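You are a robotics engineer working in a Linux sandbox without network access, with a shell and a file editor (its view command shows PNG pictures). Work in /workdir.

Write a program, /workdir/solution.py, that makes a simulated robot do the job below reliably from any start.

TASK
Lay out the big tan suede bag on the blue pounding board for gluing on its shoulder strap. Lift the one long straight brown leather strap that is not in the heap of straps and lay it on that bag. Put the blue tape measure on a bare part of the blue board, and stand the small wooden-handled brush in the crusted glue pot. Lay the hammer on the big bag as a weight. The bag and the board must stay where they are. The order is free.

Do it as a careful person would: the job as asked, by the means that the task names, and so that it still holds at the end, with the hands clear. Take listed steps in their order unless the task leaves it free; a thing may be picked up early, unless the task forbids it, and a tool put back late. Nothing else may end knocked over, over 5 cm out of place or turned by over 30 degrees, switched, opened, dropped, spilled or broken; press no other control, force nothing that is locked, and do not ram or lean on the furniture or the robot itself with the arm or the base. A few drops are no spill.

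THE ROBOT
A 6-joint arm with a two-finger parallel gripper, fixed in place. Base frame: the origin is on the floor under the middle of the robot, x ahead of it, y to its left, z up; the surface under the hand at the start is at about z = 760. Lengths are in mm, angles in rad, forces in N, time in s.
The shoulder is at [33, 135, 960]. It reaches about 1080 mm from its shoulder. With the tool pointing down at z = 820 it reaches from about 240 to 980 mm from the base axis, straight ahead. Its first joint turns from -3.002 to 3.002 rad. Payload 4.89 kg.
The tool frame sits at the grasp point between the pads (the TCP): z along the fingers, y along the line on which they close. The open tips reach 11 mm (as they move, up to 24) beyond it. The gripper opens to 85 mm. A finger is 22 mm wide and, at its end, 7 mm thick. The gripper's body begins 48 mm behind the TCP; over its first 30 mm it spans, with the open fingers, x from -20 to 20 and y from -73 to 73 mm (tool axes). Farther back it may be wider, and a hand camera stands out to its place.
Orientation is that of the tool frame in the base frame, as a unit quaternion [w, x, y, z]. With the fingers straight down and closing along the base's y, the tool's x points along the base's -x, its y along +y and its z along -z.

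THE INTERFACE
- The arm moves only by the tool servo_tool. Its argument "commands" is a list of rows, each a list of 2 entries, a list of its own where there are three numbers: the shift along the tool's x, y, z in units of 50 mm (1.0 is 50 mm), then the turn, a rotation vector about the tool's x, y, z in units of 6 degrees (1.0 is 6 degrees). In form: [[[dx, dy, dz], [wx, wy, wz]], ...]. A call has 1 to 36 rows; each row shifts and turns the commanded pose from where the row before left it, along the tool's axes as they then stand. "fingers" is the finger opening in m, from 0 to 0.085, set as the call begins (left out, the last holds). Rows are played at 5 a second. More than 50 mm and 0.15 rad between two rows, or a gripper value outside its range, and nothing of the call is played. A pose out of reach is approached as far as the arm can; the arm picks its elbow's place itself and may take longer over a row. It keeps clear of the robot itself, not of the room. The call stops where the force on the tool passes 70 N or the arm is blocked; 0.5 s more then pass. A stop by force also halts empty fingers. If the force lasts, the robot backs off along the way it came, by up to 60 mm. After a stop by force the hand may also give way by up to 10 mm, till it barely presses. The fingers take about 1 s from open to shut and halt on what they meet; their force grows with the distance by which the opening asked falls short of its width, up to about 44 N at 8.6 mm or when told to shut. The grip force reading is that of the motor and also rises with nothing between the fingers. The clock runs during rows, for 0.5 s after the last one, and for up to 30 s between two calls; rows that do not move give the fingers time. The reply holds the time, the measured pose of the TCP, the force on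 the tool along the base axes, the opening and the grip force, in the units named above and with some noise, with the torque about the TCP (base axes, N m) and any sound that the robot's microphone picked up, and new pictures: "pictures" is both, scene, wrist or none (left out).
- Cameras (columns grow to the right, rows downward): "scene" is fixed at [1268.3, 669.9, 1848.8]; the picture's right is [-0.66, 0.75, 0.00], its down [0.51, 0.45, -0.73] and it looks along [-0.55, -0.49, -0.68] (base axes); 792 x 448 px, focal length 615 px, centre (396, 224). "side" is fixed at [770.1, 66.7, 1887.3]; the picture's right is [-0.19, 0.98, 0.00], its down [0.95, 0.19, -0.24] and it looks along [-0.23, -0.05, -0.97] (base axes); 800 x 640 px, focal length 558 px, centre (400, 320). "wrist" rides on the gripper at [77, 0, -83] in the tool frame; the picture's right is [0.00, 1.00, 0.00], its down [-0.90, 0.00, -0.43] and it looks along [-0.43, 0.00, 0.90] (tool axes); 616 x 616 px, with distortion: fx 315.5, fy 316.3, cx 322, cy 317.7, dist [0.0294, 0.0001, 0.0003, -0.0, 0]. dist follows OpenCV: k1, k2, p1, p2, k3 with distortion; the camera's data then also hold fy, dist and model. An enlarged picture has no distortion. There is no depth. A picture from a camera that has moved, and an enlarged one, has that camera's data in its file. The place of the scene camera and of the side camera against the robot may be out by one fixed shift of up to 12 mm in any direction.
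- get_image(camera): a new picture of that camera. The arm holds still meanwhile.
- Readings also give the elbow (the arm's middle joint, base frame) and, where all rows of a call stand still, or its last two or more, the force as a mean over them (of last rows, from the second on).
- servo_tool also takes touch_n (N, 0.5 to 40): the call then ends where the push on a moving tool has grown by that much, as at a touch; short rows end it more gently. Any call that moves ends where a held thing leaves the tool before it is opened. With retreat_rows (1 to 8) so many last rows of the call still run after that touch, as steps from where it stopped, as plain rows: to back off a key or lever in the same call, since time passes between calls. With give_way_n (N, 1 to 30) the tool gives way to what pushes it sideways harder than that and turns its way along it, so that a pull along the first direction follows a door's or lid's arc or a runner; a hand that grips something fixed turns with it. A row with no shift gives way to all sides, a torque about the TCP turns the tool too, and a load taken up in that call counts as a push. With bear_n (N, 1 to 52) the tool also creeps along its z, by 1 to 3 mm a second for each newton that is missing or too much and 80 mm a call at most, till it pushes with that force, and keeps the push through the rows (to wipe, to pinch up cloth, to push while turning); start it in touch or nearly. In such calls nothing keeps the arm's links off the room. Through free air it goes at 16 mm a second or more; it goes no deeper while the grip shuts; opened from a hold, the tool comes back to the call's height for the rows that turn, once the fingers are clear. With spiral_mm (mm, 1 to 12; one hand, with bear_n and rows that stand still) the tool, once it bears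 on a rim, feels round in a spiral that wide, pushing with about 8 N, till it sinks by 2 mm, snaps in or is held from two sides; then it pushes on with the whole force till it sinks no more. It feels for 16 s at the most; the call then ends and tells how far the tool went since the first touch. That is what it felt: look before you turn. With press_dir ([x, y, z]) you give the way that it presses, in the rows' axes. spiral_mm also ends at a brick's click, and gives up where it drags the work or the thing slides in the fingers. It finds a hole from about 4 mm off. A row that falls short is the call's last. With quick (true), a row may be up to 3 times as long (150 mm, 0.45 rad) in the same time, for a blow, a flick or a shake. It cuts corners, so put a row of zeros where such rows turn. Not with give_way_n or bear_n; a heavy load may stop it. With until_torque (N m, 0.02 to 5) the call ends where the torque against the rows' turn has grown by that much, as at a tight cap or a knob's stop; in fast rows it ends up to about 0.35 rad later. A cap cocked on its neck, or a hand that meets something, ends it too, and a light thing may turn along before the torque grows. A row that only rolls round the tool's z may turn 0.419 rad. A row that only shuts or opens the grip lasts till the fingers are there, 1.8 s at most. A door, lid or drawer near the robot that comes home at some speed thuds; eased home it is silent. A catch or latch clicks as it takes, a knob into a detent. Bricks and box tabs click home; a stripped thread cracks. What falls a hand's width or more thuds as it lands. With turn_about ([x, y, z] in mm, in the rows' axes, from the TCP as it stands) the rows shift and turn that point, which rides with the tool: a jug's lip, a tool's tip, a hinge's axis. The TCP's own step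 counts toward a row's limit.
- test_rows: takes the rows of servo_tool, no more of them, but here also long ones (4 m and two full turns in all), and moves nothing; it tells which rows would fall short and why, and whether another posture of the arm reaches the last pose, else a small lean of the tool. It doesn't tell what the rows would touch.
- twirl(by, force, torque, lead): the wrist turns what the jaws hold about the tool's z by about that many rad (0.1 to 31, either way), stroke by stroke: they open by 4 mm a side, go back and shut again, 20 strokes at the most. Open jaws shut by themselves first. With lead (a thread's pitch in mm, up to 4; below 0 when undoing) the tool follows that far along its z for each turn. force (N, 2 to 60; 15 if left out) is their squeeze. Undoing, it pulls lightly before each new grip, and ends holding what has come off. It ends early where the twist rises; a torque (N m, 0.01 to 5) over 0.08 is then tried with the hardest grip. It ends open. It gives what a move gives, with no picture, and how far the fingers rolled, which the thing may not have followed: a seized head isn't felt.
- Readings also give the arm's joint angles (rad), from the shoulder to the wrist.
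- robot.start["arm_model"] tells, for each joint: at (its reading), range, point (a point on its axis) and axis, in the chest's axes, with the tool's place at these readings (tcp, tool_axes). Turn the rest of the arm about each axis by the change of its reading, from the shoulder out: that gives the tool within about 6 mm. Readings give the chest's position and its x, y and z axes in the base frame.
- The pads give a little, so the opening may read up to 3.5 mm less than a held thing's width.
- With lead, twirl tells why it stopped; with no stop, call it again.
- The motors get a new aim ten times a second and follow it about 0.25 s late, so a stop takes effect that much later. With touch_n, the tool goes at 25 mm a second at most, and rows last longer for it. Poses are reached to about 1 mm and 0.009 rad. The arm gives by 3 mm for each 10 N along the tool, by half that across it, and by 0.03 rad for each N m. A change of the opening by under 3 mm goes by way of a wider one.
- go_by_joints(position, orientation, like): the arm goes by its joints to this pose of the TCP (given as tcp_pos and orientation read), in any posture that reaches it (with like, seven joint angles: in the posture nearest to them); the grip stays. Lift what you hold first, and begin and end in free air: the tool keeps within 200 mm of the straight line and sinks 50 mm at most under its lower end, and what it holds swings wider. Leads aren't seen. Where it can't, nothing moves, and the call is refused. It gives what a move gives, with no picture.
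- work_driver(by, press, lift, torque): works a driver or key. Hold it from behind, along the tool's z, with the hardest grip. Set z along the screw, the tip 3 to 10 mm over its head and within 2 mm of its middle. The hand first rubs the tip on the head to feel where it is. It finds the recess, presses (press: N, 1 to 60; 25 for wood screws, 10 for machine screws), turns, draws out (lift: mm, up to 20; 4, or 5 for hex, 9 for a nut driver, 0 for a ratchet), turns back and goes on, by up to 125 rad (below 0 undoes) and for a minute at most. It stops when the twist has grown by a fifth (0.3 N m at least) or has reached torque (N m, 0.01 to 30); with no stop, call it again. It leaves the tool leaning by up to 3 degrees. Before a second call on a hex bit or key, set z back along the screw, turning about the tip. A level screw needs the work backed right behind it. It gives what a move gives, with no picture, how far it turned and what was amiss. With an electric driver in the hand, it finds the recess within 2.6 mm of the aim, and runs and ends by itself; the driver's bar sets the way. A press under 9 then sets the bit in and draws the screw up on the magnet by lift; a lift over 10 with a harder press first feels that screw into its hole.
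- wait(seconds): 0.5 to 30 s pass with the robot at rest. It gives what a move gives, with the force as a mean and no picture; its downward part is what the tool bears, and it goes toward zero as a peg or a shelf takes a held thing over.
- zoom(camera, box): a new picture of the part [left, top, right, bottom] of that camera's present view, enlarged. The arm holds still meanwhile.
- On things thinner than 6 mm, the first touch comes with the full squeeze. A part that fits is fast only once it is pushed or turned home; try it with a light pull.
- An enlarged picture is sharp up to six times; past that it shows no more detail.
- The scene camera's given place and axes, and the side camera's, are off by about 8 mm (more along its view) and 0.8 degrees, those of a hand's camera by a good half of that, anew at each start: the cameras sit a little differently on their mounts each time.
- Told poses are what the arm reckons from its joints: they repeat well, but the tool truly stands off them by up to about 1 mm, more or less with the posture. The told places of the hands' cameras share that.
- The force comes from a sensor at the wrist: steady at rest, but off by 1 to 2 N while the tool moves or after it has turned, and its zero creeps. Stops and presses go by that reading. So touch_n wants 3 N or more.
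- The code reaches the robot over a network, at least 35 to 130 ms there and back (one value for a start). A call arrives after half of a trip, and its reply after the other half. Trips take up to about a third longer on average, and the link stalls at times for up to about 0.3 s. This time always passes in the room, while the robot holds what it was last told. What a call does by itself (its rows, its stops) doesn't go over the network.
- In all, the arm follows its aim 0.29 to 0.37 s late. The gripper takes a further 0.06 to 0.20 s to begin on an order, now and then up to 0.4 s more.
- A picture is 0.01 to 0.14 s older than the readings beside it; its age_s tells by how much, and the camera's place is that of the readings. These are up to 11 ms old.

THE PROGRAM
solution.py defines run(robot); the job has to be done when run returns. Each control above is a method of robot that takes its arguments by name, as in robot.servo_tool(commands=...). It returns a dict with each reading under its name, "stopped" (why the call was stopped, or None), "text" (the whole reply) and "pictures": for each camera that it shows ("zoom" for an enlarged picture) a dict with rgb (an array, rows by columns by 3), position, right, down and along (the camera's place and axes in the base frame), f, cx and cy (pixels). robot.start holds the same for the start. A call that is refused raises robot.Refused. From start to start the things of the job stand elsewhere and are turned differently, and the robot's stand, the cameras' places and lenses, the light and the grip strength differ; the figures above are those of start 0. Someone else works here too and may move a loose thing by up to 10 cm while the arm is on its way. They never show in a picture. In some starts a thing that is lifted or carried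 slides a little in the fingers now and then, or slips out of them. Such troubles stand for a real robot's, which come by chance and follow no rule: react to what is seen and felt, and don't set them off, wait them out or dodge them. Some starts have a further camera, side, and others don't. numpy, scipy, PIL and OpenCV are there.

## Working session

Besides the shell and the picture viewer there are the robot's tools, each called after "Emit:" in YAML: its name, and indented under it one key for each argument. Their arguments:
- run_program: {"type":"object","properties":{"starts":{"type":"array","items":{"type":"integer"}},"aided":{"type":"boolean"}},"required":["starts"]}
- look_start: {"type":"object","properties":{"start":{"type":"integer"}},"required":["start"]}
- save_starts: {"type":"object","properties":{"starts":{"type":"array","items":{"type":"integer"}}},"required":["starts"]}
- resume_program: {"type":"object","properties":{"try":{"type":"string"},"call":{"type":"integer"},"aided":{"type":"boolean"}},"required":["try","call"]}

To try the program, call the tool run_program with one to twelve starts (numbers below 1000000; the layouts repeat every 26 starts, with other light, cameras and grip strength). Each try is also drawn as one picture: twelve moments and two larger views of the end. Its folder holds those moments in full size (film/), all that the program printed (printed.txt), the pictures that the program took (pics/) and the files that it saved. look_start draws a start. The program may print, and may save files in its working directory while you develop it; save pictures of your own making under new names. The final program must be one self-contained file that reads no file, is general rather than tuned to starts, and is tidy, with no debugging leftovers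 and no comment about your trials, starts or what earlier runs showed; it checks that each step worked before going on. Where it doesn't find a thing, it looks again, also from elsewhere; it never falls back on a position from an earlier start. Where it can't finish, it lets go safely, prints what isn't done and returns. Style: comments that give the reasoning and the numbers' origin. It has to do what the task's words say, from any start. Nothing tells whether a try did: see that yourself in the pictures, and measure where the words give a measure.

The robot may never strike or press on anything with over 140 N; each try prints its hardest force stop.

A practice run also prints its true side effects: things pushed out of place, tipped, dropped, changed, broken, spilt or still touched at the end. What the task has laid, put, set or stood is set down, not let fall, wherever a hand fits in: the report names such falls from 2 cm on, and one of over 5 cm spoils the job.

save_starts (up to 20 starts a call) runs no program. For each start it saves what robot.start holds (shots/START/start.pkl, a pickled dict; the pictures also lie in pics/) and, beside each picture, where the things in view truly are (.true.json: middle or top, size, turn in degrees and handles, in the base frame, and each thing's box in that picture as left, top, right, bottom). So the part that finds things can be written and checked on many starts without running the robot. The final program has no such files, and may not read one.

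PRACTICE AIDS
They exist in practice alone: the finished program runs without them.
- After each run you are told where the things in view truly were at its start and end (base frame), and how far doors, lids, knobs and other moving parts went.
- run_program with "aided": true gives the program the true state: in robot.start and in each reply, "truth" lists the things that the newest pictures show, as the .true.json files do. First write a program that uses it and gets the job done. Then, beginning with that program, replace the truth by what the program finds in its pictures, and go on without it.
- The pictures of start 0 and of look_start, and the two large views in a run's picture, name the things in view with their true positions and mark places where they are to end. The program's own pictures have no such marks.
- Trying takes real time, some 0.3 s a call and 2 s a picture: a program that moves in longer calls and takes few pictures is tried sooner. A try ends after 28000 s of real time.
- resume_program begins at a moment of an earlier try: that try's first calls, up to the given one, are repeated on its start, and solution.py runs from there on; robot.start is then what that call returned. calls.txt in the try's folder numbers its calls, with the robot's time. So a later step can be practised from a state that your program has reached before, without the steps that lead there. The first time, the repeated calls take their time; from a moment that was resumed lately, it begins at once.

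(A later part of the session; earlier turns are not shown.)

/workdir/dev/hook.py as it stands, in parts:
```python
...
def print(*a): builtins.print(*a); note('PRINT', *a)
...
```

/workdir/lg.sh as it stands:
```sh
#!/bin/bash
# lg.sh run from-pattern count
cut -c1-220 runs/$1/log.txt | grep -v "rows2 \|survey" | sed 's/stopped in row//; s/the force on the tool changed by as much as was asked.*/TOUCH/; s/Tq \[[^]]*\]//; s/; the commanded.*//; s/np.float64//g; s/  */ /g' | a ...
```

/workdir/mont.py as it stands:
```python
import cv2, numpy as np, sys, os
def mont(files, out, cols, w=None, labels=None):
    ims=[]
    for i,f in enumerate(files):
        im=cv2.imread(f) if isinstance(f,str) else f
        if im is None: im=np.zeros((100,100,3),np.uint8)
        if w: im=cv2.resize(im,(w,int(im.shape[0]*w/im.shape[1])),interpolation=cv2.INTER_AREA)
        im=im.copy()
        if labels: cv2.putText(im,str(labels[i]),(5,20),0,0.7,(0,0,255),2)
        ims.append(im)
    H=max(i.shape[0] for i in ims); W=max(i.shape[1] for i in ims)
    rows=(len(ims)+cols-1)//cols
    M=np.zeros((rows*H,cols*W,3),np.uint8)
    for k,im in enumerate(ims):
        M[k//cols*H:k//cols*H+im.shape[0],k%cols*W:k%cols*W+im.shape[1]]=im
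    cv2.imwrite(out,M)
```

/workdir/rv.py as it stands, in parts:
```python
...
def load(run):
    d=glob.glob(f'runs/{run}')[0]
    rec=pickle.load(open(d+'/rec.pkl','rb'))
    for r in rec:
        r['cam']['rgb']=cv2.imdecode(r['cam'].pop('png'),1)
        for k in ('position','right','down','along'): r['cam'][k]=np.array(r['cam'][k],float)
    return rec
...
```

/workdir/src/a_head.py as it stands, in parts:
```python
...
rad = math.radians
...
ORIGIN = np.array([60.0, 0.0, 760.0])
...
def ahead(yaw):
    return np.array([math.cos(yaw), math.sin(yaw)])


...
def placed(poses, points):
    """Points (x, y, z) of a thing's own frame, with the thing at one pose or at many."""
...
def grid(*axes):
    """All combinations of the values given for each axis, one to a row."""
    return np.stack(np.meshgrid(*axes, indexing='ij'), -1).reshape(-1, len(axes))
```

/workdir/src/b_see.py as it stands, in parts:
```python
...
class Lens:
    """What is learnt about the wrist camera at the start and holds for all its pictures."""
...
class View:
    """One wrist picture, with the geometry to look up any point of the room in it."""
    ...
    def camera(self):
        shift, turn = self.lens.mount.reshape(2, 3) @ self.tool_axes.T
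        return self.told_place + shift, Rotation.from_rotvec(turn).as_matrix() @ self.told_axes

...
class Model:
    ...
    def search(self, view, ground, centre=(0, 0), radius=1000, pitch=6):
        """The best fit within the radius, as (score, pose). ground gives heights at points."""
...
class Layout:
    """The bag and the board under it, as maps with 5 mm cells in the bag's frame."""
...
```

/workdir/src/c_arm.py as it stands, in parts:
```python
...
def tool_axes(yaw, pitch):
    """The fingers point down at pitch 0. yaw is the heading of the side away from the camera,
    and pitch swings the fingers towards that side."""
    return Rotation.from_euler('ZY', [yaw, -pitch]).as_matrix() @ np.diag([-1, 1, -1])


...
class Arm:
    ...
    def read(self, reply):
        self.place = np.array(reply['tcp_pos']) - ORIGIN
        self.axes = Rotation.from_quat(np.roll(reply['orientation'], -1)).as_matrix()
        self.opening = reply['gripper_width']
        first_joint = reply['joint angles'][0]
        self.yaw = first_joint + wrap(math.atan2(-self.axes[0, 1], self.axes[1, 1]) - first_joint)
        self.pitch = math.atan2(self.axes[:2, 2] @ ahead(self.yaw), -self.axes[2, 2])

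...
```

```bash
cd /workdir && python - <<'E'
import re,glob
D={}
for l in open(glob.glob('runs/018*')[0]+'/probe.txt'):
    r,off,pit=map(int,l.split()[:3]); t=l[:600]
    m=re.search(r'row (\d)[^(]*\(row \d: ([^;]*); short by ([\d.]+)',t)
    D.setdefault((r,off),[]).append('  ok  ' if 'every row' in t else f'{m.group(1)}:{float(m.group(3)):4.0f}' if m else '?')
print('pitch     -30    -15     0     15     30')
for k,v in D.items(): print(k,' '.join(v))
E
```

```text
pitch     -30    -15     0     15     30
(245, -150) 2:  31 3:  96 3:  44   ok     ok  
(245, -120) 2:  19 3:  66 3:  44   ok     ok  
(245, -90)   ok   3:  21 3:  44 3:  48 3:  18
(245, -60)   ok     ok   3:  44 3:  96 2:  22
(245, -30)   ok     ok   3:  44 2:  14 2:  41
(245, 0)   ok     ok   3:  44 2:  14 2:  41
(245, 30)   ok     ok   3:  44 3:  95 2:  31
(245, 60)   ok     ok   3:  44 3:  66 2:  19
(245, 90) 3:  18 3:  48 3:  44 3:  21   ok  
(245, 120) 2:  22 3:  96 3:  44   ok     ok  
(220, -150) 2:  50 2:  26 3:  68   ok     ok  
(220, -120) 2:  40 2:  20 3:  68 3:  32   ok  
(220, -90) 3:   6 3:  46 3:  68 3:  78 3:  72
(220, -60)   ok   3:   8 3:  95 2:  12 2:  34
(220, -30)   ok     ok   2:   6 2:  33 2:  51
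(220, 0)   ok     ok   3:  68 2:  26 2:  54
(220, 30)   ok     ok   3:  68 2:  26 2:  51
(220, 60)   ok   3:  32 3:  68 2:  20 2:  40
(220, 90) 3:  72 3:  78 3:  68 3:  46 3:   6
(220, 120) 2:  34 2:  12 3:  68 3:   8   ok  
(190, -150) 2:  73 2:  52 2:  17 3:  33   ok  
(190, -120) 2:  65 2:  48 2:  19 3:  66 3:   6
(190, -90) 2:  30 2:  20 2:   5 2:   4 2:   4
(190, -60) 3:  81 2:  20 2:  31 2:  35 2:  50
(190, -30)   ok   3:  96 2:  35 2:  57 2:  73
(190, 0)   ok   3:  17 2:   5 2:  50 2:  74
(190, 30)   ok   3:  33 2:  17 2:  52 2:  73
(190, 60) 3:   6 3:  66 2:  19 2:  48 2:  65
(190, 90) 2:   4 2:   4 3:  84 2:  20 2:  30
(190, 120) 2:  50 2:  26 2:   9 3:  42   ok  
```

```bash
cd /workdir && cat src/a_head.py src/b_see.py src/c_arm.py > solution.py && cat >> solution.py <<'E'

def rows_to(arm,ways):
    rows=[]; last,axes=arm.place,arm.axes
    for p,S in ways:
        rows.append([((np.array(p)-last)@axes/50).tolist(),(Rotation.from_matrix(axes.T@S).as_rotvec()/rad(6)).tolist()]); last,axes=np.array(p),S
    return rows
def run(robot):
    arm=Arm(robot)
    def ok(r,az,off,near):
        y=az+rad(off); P=np.r_[r*ahead(az),20]; lean=math.asin(np.clip(near-r,0,140)/240)
        S=Rotation.from_rotvec(lean*np.r_[ahead(az+math.pi/2),0]).as_matrix()@tool_axes(y,0)
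        return 'every row' in robot.test_rows(commands=rows_to(arm,[((*400*ahead(az/2),250),tool_axes(az/2,0)),((*330*ahead(az),220),tool_axes(y,0)),(P+(0,0,200),S),(P,S)]))['text']
    for az in (-60,-45,-30,-15,0,15,30,45,60):
        s=f'az {az} min r'
        for off in (0,-90,90):
            lo,hi=220,316
            while hi-lo>3:
                m=(lo+hi)//2
                if ok(m,rad(az),off,0): hi=m
                else: lo=m
            s+=f' {hi}'
        print(s,[''.join('+' if ok(r,rad(az),off,280) else '-' for off in (0,-90,90)) for r in (250,220,190,160)])
E
cat > rv2.py <<'E'
import pickle,cv2,numpy as np,glob,sys
from mont import mont
def load2(run):
    D=pickle.load(open(glob.glob(f'runs/{run}')[0]+'/rec2.pkl','rb'))
    for r in D['rec']: r['cam']['rgb']=cv2.imdecode(r['cam'].pop('png'),1)[:,:,::-1].copy()
    return D
if __name__=='__main__':
    L=[];N=[]
    for a in sys.argv[3:]:
        run,idx=a.split(':'); rec=load2('*'+run if '_' not in run else run)['rec']
        for i in idx.split(','): L.append(rec[int(i)]['cam']['rgb'][:,:,::-1].copy()); N.append(f"{run[-3:]}:{i} {rec[int(i)]['tag'][-18:]}")
    mont(L,'v/a.png',int(sys.argv[1]),int(sys.argv[2]),N)
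E
for r in 131 134; do ./lg.sh 014_start$r "STEP hammer" 300 | grep "fit HAMMER\|pic.*hammer" | head -22; done; ./lg.sh 014_start135 "STEP tape" 3000 | grep "fit TAPE\|pic.*tape" | head -14;  ./lg.sh 014_start134 "STEP brush" 3000 | grep "fit \|pic.*brush" | head -16; grep -l "tape.*, 9[0-9], None\|tape.*, 8[0-9], None" runs/014*/log.txt
```

```text
 pic 9 hammer/find ([625.0, -308.0, 14.0], -90.0, 2, None)
 fit HAMMER r160 0.55 [ 641. -354.5 0. ] 270 err [46.5 16. 0.1]
 pic 10 hammer/approach ([625.0, -308.0, 14.0], -90.0, 2, None)
 fit HAMMER r30 0.57 [ 641. -357. 0.] 270 err [49. 16. 0.3]
 pic 11 hammer/find ([780.0, -15.0, 24.0], -67.0, 9, None)
 fit HAMMER r160 0.24 [805.5 -33.4 10. ] 107 err [ 26.9 16.3 174.4]
 pic 12 hammer/find ([780.0, -15.0, 24.0], -67.0, 9, None)
 fit HAMMER r160 0.16 [ 728. -488. 0.] 248 err [ 415.1 -232.7 -44.7]
 pic 13 hammer/find ([780.0, -15.0, 24.0], -67.0, 9, None)
 fit HAMMER r160 0.26 [468.5 390. 0. ] 4 err [-494.5 -128.5 70.8]
 pic 22 hammer/find ([780.0, -15.0, 24.0], -67.0, 9, None)
 fit HAMMER r160 0.58 [812.5 -50. 0. ] 293 err [44.9 16.2 -0.3]
 pic 23 hammer/approach ([780.0, -15.0, 24.0], -67.0, 9, None)
 fit HAMMER r30 0.49 [818.5 -64.5 0. ] 293 err [60.6 16.1 0.1]
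 pic 24 hammer/find ([780.0, -15.0, 24.0], -67.0, 9, None)
 fit HAMMER r160 0.58 [812.5 -50. 0. ] 293 err [44.9 16.2 0.5]
 pic 25 hammer/approach ([780.0, -15.0, 24.0], -67.0, 9, None)
 fit HAMMER r30 0.50 [818.5 -64. 0. ] 293 err [60.1 16.3 -0.3]
 pic 26 hammer/find ([780.0, -15.0, 24.0], -67.0, 9, None)
 fit HAMMER r160 0.57 [812. -50. 0.] 294 err [44.7 15.8 1.1]
 pic 27 hammer/approach ([780.0, -15.0, 24.0], -67.0, 9, None)
 fit HAMMER r30 0.48 [818. -64.5 0. ] 293 err [60.4 15.6 -0.5]
 pic 9 hammer/find ([625.0, -408.0, 14.0], -90.0, 2, None)
 fit HAMMER r160 0.48 [ 639.5 -455.5 0. ] 271 err [47.5 14.5 0.8]
 pic 10 hammer/approach ([625.0, -408.0, 14.0], -90.0, 2, None)
 fit HAMMER r30 0.43 [ 639.5 -459.5 0. ] 270 err [51.5 14.5 0.5]
 pic 11 hammer/find ([764.0, -147.0, 20.0], -70.0, 4, None)
 fit HAMMER r160 0.18 [ 766.9 -129.2 10. ] 298 err [-15.7 8.8 8. ]
 pic 12 hammer/find ([764.0, -147.0, 20.0], -70.0, 4, None)
 fit HAMMER r160 0.16 [ 625.5 -542.5 0. ] 0 err [ 324.3 -265.4 69.5]
 pic 13 hammer/find ([764.0, -147.0, 20.0], -70.0, 4, None)
 fit HAMMER r160 0.24 [ 808. -225.5 0. ] 274 err [ 88.8 14.5 -15.7]
 pic 22 hammer/find ([764.0, -147.0, 20.0], -70.0, 4, None)
 fit HAMMER r160 0.55 [ 794. -184.5 0. ] 292 err [45.5 15.4 1.8]
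 pic 23 hammer/approach ([764.0, -147.0, 20.0], -70.0, 4, None)
 fit HAMMER r30 0.43 [ 797.5 -194. 0. ] 288 err [55.6 15.4 -2.3]
 pic 24 hammer/find ([764.0, -147.0, 20.0], -70.0, 4, None)
 fit HAMMER r160 0.56 [ 793. -185. 0.] 292 err [45.6 14.3 1.7]
 pic 25 hammer/approach ([764.0, -147.0, 20.0], -70.0, 4, None)
 fit HAMMER r30 0.42 [ 796. -195. 0.] 287 err [56. 13.7 -3.3]
 pic 26 hammer/find ([764.0, -147.0, 20.0], -70.0, 4, None)
 fit HAMMER r160 0.55 [ 793. -185. 0.] 291 err [45.6 14.3 1.5]
 pic 27 hammer/approach ([764.0, -147.0, 20.0], -70.0, 4, None)
 fit HAMMER r30 0.43 [ 796.5 -194.5 0. ] 288 err [55.8 14.3 -1.8]
 pic 36 tape/find ([225.0, 314.0, 33.0], -104.0, 1, None)
 fit TAPE_ON_EDGE r160 0.66 [225. 313.5 0. ] 256 err [0.5 0.1 0.1]
 pic 37 tape/approach ([225.0, 314.0, 33.0], -104.0, 1, None)
 fit TAPE_ON_EDGE r30 0.63 [225.5 315.5 0. ] 257 err [-1.6 0.1 1.3]
 pic 38 tape/find ([491.0, 207.0, 16.0], -176.0, 90, None)
 fit TAPE_ON_EDGE r160 0.37 [475.3 224. 0. ] 7 err [ 14.5 -18.1 -177. ]
 pic 39 tape/find ([491.0, 207.0, 16.0], -176.0, 90, None)
 fit TAPE_ON_EDGE r160 0.26 [466.8 238.5 0. ] 304 err [ 21.9 -33.1 120.4]
 pic 40 tape/find ([491.0, 207.0, 16.0], -176.0, 90, None)
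 fit TAPE_ON_EDGE r160 0.09 [130.5 278.5 0. ] 276 err [354.6 -96.5 92.5]
 pic 49 tape/find ([491.0, 207.0, 16.0], -176.0, 90, None)
 fit TAPE_ON_EDGE r160 0.34 [496.5 209. 0. ] 248 err [-5.6 -1.6 64. ]
 pic 60 tape/find ([491.0, 207.0, 16.0], -176.0, 90, None)
 fit TAPE_ON_EDGE r160 0.34 [477. 207.5 0. ] 287 err [ 13.9 -1.5 103.3]
 pic 37 brush/find ([294.0, -182.0, 3.0], 90.0, 0, None)
 fit POT r160 0.68 [ 427. -627.5 0. ] -4 err [-0.7 -0.9 74.4]
 pic 38 brush/find ([294.0, -182.0, 3.0], 90.0, 0, None)
 fit BRUSH r160 0.70 [ 291.5 -206. 0. ] 89 err [-24. 2.5 -0.5]
 pic 39 brush/approach ([294.0, -182.0, 3.0], 90.0, 0, None)
 fit BRUSH r30 0.68 [ 292. -207. 0.] 89 err [-25. 2. -0.5]
 pic 40 brush ([356.0, -669.0, 198.0], -151.0, 0, None)
 fit POT r160 0.67 [ 429. -626.5 0. ] 6 err [-1.3 1.3 84. ]
 pic 41 brush/find ([357.0, -683.0, 50.0], -138.0, 38, None)
 fit POT r160 0.65 [ 427. -627. 0.] -4 err [-1.2 -0.8 74.1]
 pic 42 brush/find ([357.0, -683.0, 50.0], -138.0, 38, None)
 fit BRUSH r160 0.06 [ 391.7 -653.5 0. ] 333 err [-45.5 1.3 111.2]
 pic 43 brush/find ([357.0, -683.0, 50.0], -138.0, 38, None)
 pic 44 brush/find ([357.0, -683.0, 50.0], -138.0, 38, None)
 fit BRUSH r160 0.13 [ 6. 666. 0.] 1 err [ -641.8 -1237.4 138.8]
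 pic 53 brush/find ([357.0, -683.0, 50.0], -138.0, 38, None)
runs/014_start135/log.txt
```

Emit:
run_program:
  starts: [9]
  aided: true

```text
start 9: the program ran to its end; ended at 11 s after 243 calls; force stops 0; side effects: none; picture: runs/019_start9/film.png
truly, at the start (base frame, mm): long shoulder strap middle [350.0, -1.0, 761.0], its own corners [[329.0, 319.0, 761.0], [345.0, -321.0, 761.0], [371.0, -320.0, 761.0], [355.0, 319.0, 761.0]], 100% lying open; suede shoulder bag middle [704.0, 362.0, 788.0]; tape measure middle [432.0, 5.0, 793.0], turned 47.0 degrees; pounding board top [775.0, 285.0, 770.0], turned -87.0 degrees; glue brush middle [280.0, -154.0, 763.0], turned -66.0 degrees; crusted glue pot middle [452.0, -365.0, 801.0], turned -175.0 degrees; cobbler's hammer middle [635.0, -258.0, 774.0], turned -90.0 degrees
truly, at the end (base frame, mm): long shoulder strap middle [350.0, -1.0, 761.0], its own corners [[329.0, 319.0, 761.0], [345.0, -321.0, 761.0], [371.0, -320.0, 761.0], [355.0, 319.0, 761.0]], 100% lying open; suede shoulder bag middle [704.0, 362.0, 788.0]; tape measure middle [432.0, 5.0, 793.0], turned 47.0 degrees; pounding board top [775.0, 285.0, 770.0], turned -87.0 degrees; glue brush middle [280.0, -154.0, 763.0], turned -66.0 degrees; crusted glue pot middle [452.0, -365.0, 801.0], turned -175.0 degrees; cobbler's hammer middle [635.0, -258.0, 774.0], turned -90.0 degrees
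az -60 min r 271 277 277 ['+--', '---', '---', '---']
az -45 min r 271 271 271 ['+++', '+++', '---', '---']
az -30 min r 271 271 271 ['+++', '+++', '+++', '---']
az -15 min r 271 271 271 ['+++', '+++', '+++', '+++']
az 0 min r 271 271 271 ['+++', '+++', '+++', '+++']
az 15 min r 271 271 271 ['+++', '+++', '+++', '+++']
az 30 min r 271 271 271 ['+++', '+++', '+++', '---']
az 45 min r 271 271 271 ['+++', '+++', '+--', '+--']
az 60 min r 316 316 316 ['---', '---', '---', '---']
```

```bash
cd /workdir && for r in 131 132 133 134 135 136 138 139; do echo -n "$r: "; grep "pic.*strap" runs/014_start$r/log.txt | tail -1; done; python rv2.py 4 400 014_start131:11,22,23 014_start134:11 014_start135:38,39,49 014_start134:41 014_start132:-1 014_start133:-1 014_start134:-1 014_start135:-1 014_start136:-1 014_start138:-1 014_start139:-1 014_start131:-1
```

```text
131:   pic 49 strap/look_over_bag ([212.0, -205.0, -736.0], None, None, 0.75)
132:   pic 32 strap/look_over_bag ([419.0, 176.0, 20.0], None, None, 1.0)
133:   pic 32 strap/look_over_bag ([556.0, 152.0, 41.0], None, None, 0.91)
134:   pic 164 strap/look_over_bag ([401.0, -20.0, 13.0], None, None, 0.5)
135:   pic 160 strap/look_over_bag ([307.0, 157.0, 11.0], None, None, 1.0)
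136:   pic 59 strap/approach ([413.0, -362.0, 32.0], None, None, 0.85)
138:   pic 34 strap/look_over_bag ([462.0, 186.0, 38.0], None, None, 0.59)
139:   pic 49 strap/look_over_bag ([448.0, 204.0, 40.0], None, None, 0.83)
```

View /workdir/v/a.png

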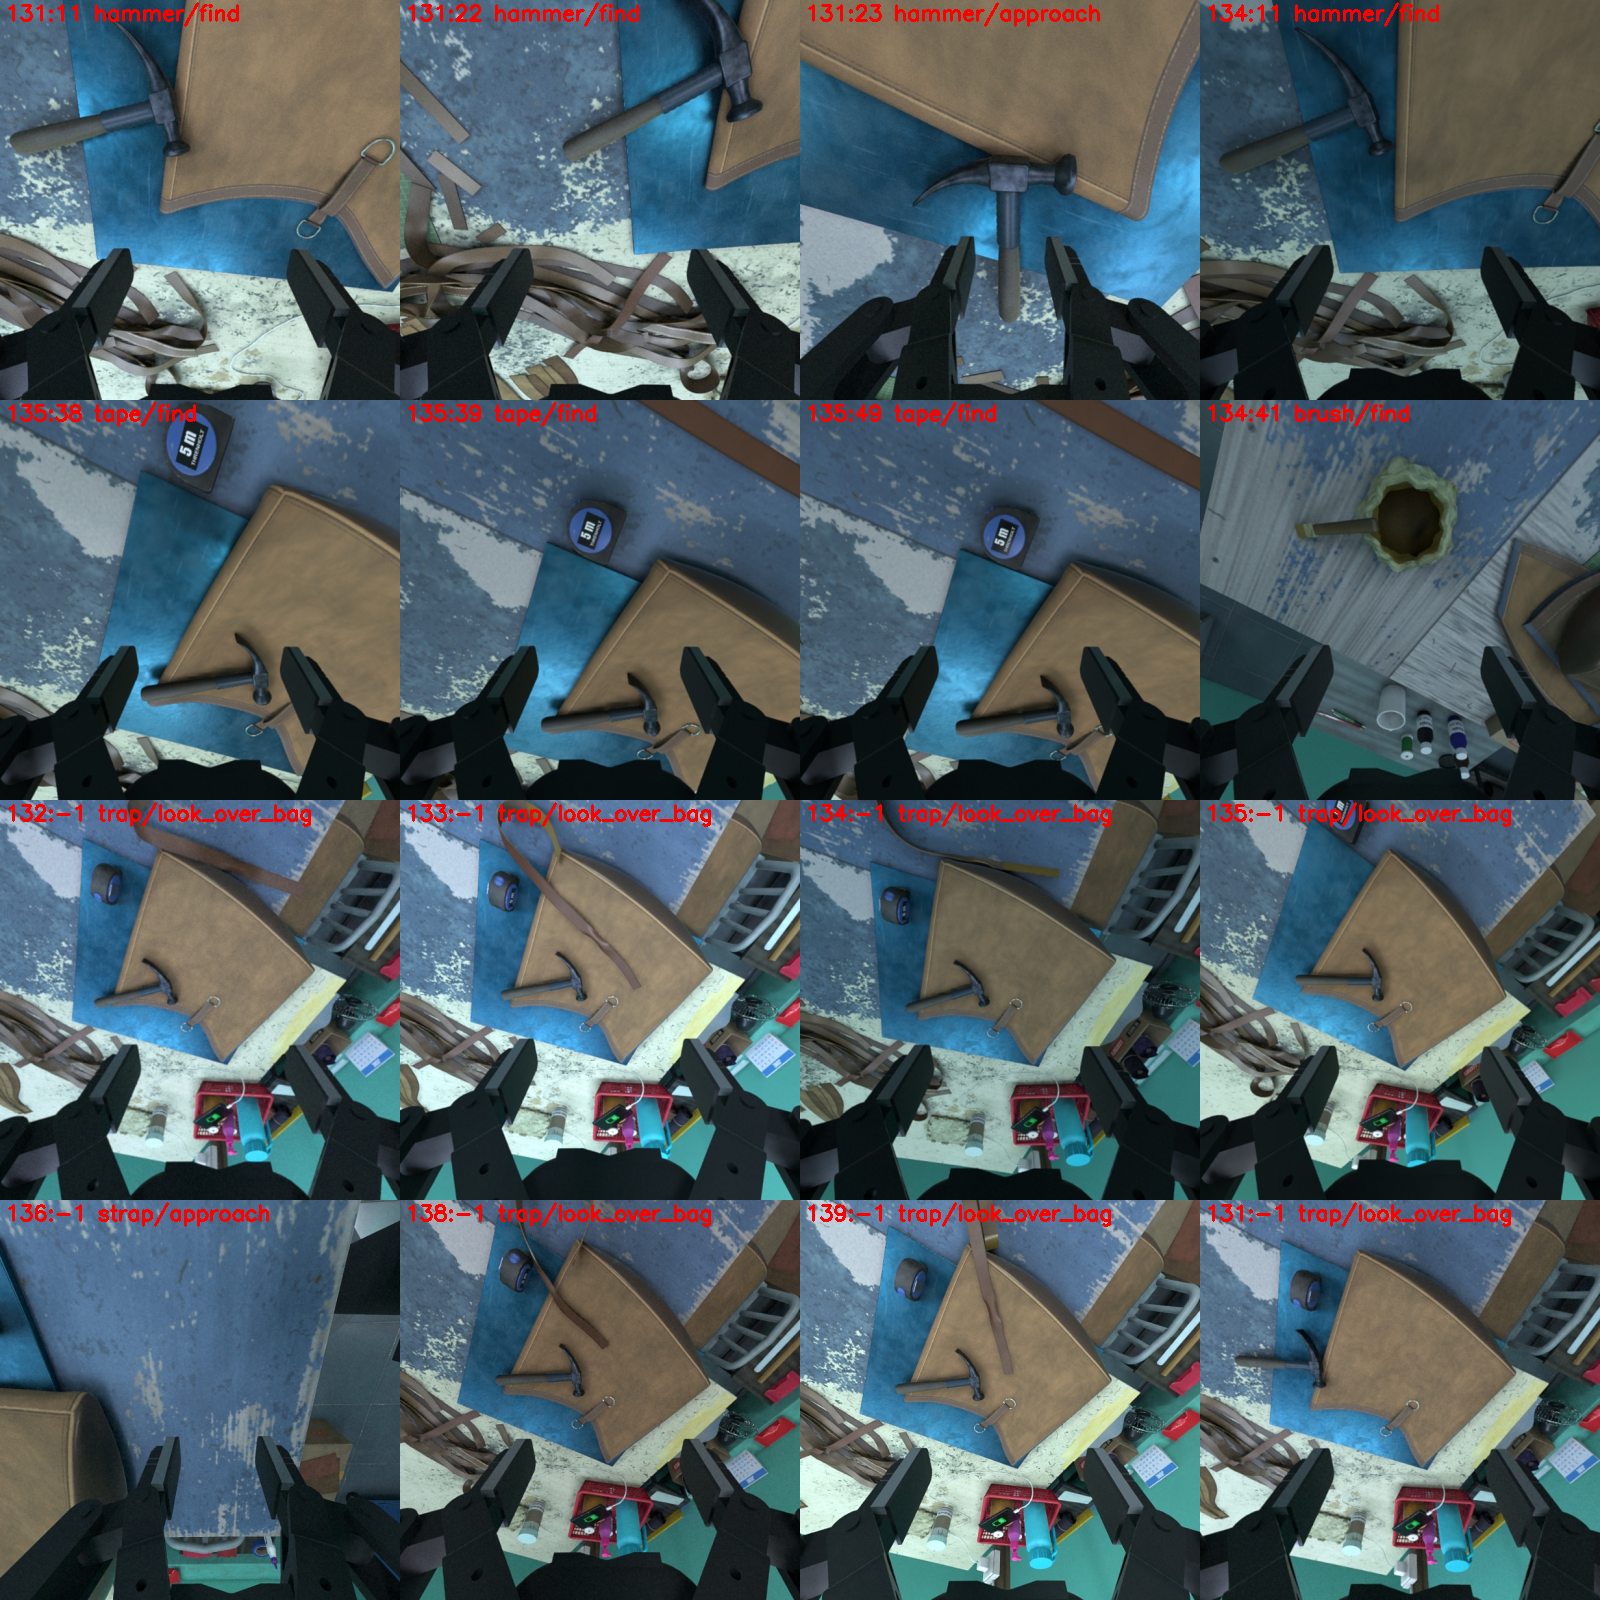

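```bash
cd /workdir && ./lg.sh 014_start136 "^ *222 rows" 16; cat > t6.py <<'E'
import numpy as np; np.set_printoptions(suppress=True)
import sys,pickle,glob,time,os
exec(open('src/a_head.py').read()); exec(open('src/b_see.py').read())
from rv2 import load2
from mont import mont
def prep(run):
    D=load2(run); lens=Lens(); lens.mount=D['mount']; lens.suede=D['suede']
    class R(dict):
        def __missing__(s,k):
            s['v']=View(s['cam'],s['p']-ORIGIN,s['R'],s['w'],lens); return s['v']
    rec=[R(r) for r in D['rec']]
    return rec,lens,D['bag']
def layout(rec,bag): return Layout(bag,[r['v'] for r in rec[:9]])
def orth(v,arr,pose,x,y,z):
    place,axes=v.camera(); P=placed(pose,grid(x,y,[z])); s=(P-place)@axes@v.matrix.T; px=np.float32(s[:,:2]/s[:,2:]).reshape(len(x),len(y),2)
    return cv2.remap(arr,px,None,1)
def px(v,P):
    place,axes=v.camera(); s=(np.asarray(P)[...,:3]-place)@axes@v.matrix.T; return s[...,:2]/s[...,2:]
def bgr(v): return np.clip(v.rgb[:,:,::-1].astype('f')*np.exp(4.9-v.lens.suede[2]),0,255).astype('u1')
E
python - <<'E'
from t6 import *
rec,lens,bag=prep('014_start135'); L=[]
for i in (39,49):
    v=rec[i]['v']; x=np.arange(-60,60,.25); im=orth(v,bgr(v),(491,207,0,rad(-176)),x,x,30)
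    for k in range(-60,60,10): cv2.line(im,(0,(k+60)*4),(8,(k+60)*4),(0,255,255)); cv2.putText(im,str(k),(10,(k+60)*4+4),0,.35,(0,255,255)); cv2.line(im,((k+60)*4,0),((k+60)*4,8),(0,255,255))
    L.append(im)
    c=orth(v,v.colour-np.float32(lens.suede),(491,207,0,rad(-176)),x,x,30); r=np.hypot(*np.meshgrid(x,x))
    for a,b in ((15,20),(20,24),(24,27),(27,30),(30,33)): print(a,b,np.median(c[(r>a)&(r<b)],0).round(2))
rec,lens,bag=prep('014_start136')
for i in (42,48): L.append(cv2.resize(bgr(rec[i]['v']),(480,480)))
for i in (49,50): L.append(cv2.resize(bgr(rec[i]['v']),(480,480)))
mont(L,'v/a.png',3)
E
```

```text
 222 rows3 [ 297.3 -153.1 27.6] F [0.9, -0.9, 1.3] w 13.2 t 395.9 {'fingers': 0.0} 
 223 rows3 [ 297. -152.9 38.7] F [0.8, -1.2, -0.7] w 13.2 t 397.3 
 224 rows4 [ 268.3 -125.7 38.7] F [0.2, 0.2, 0.1] w 13.2 t 399.7 {'touch_n': 6} 
 225 rows8 [ 267.5 -124.8 221.3] F [0.1, 0.2, 0.2] w 12.8 t 402.0 
INJECT slip brush
PRINT brush: it slipped out of the fingers
 227 rows3 [ 352.6 -297. 220.7] F [0.4, 1.5, 1.5] w 16.0 t 409.4 {'fingers': 0.016} 
 228 rows1 [ 352.6 -296.8 219.8] F [-0.3, 1.3, 1.2] w 16.0 t 410.4 
STEP brush
 229 rows16 [ 441.8 -512. 219.4] F [1.1, -2.4, -2.5] w 85.2 t 414.3 {'fingers': 0.085} 
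 pic 49 brush/find ([293.0, -282.0, 3.0], 155.0, 180, None)
 fit POT r160 0.65 [ 401.5 -464.5 0. ] -6 err [ -0.4 1.5 118. ]
 232 rows5 [ 399.4 -336.8 218.8] F [1.2, -2.8, -2.5] w 85.2 t 417.6 {'fingers': 0.085} 
 pic 50 brush/find ([293.0, -282.0, 3.0], 155.0, 180, None)
 fit BRUSH r160 0.63 [ 316.6 -292.5 0. ] 155 err [-25.8 -0.5 -0.1]
 brush_grip ((16.0), (50.0), np.False_)
15 20 [-0.46  0.68 -0.17]
20 24 [-0.47  0.69 -0.16]
24 27 [-0.42  0.65 -0.22]
27 30 [-0.28  0.37 -0.67]
30 33 [-0.26  0.31 -0.66]
15 20 [-0.42  0.65 -0.16]
20 24 [-0.44  0.69 -0.15]
24 27 [-0.4   0.64 -0.2 ]
27 30 [-0.27  0.38 -0.67]
30 33 [-0.25  0.31 -0.68]
```

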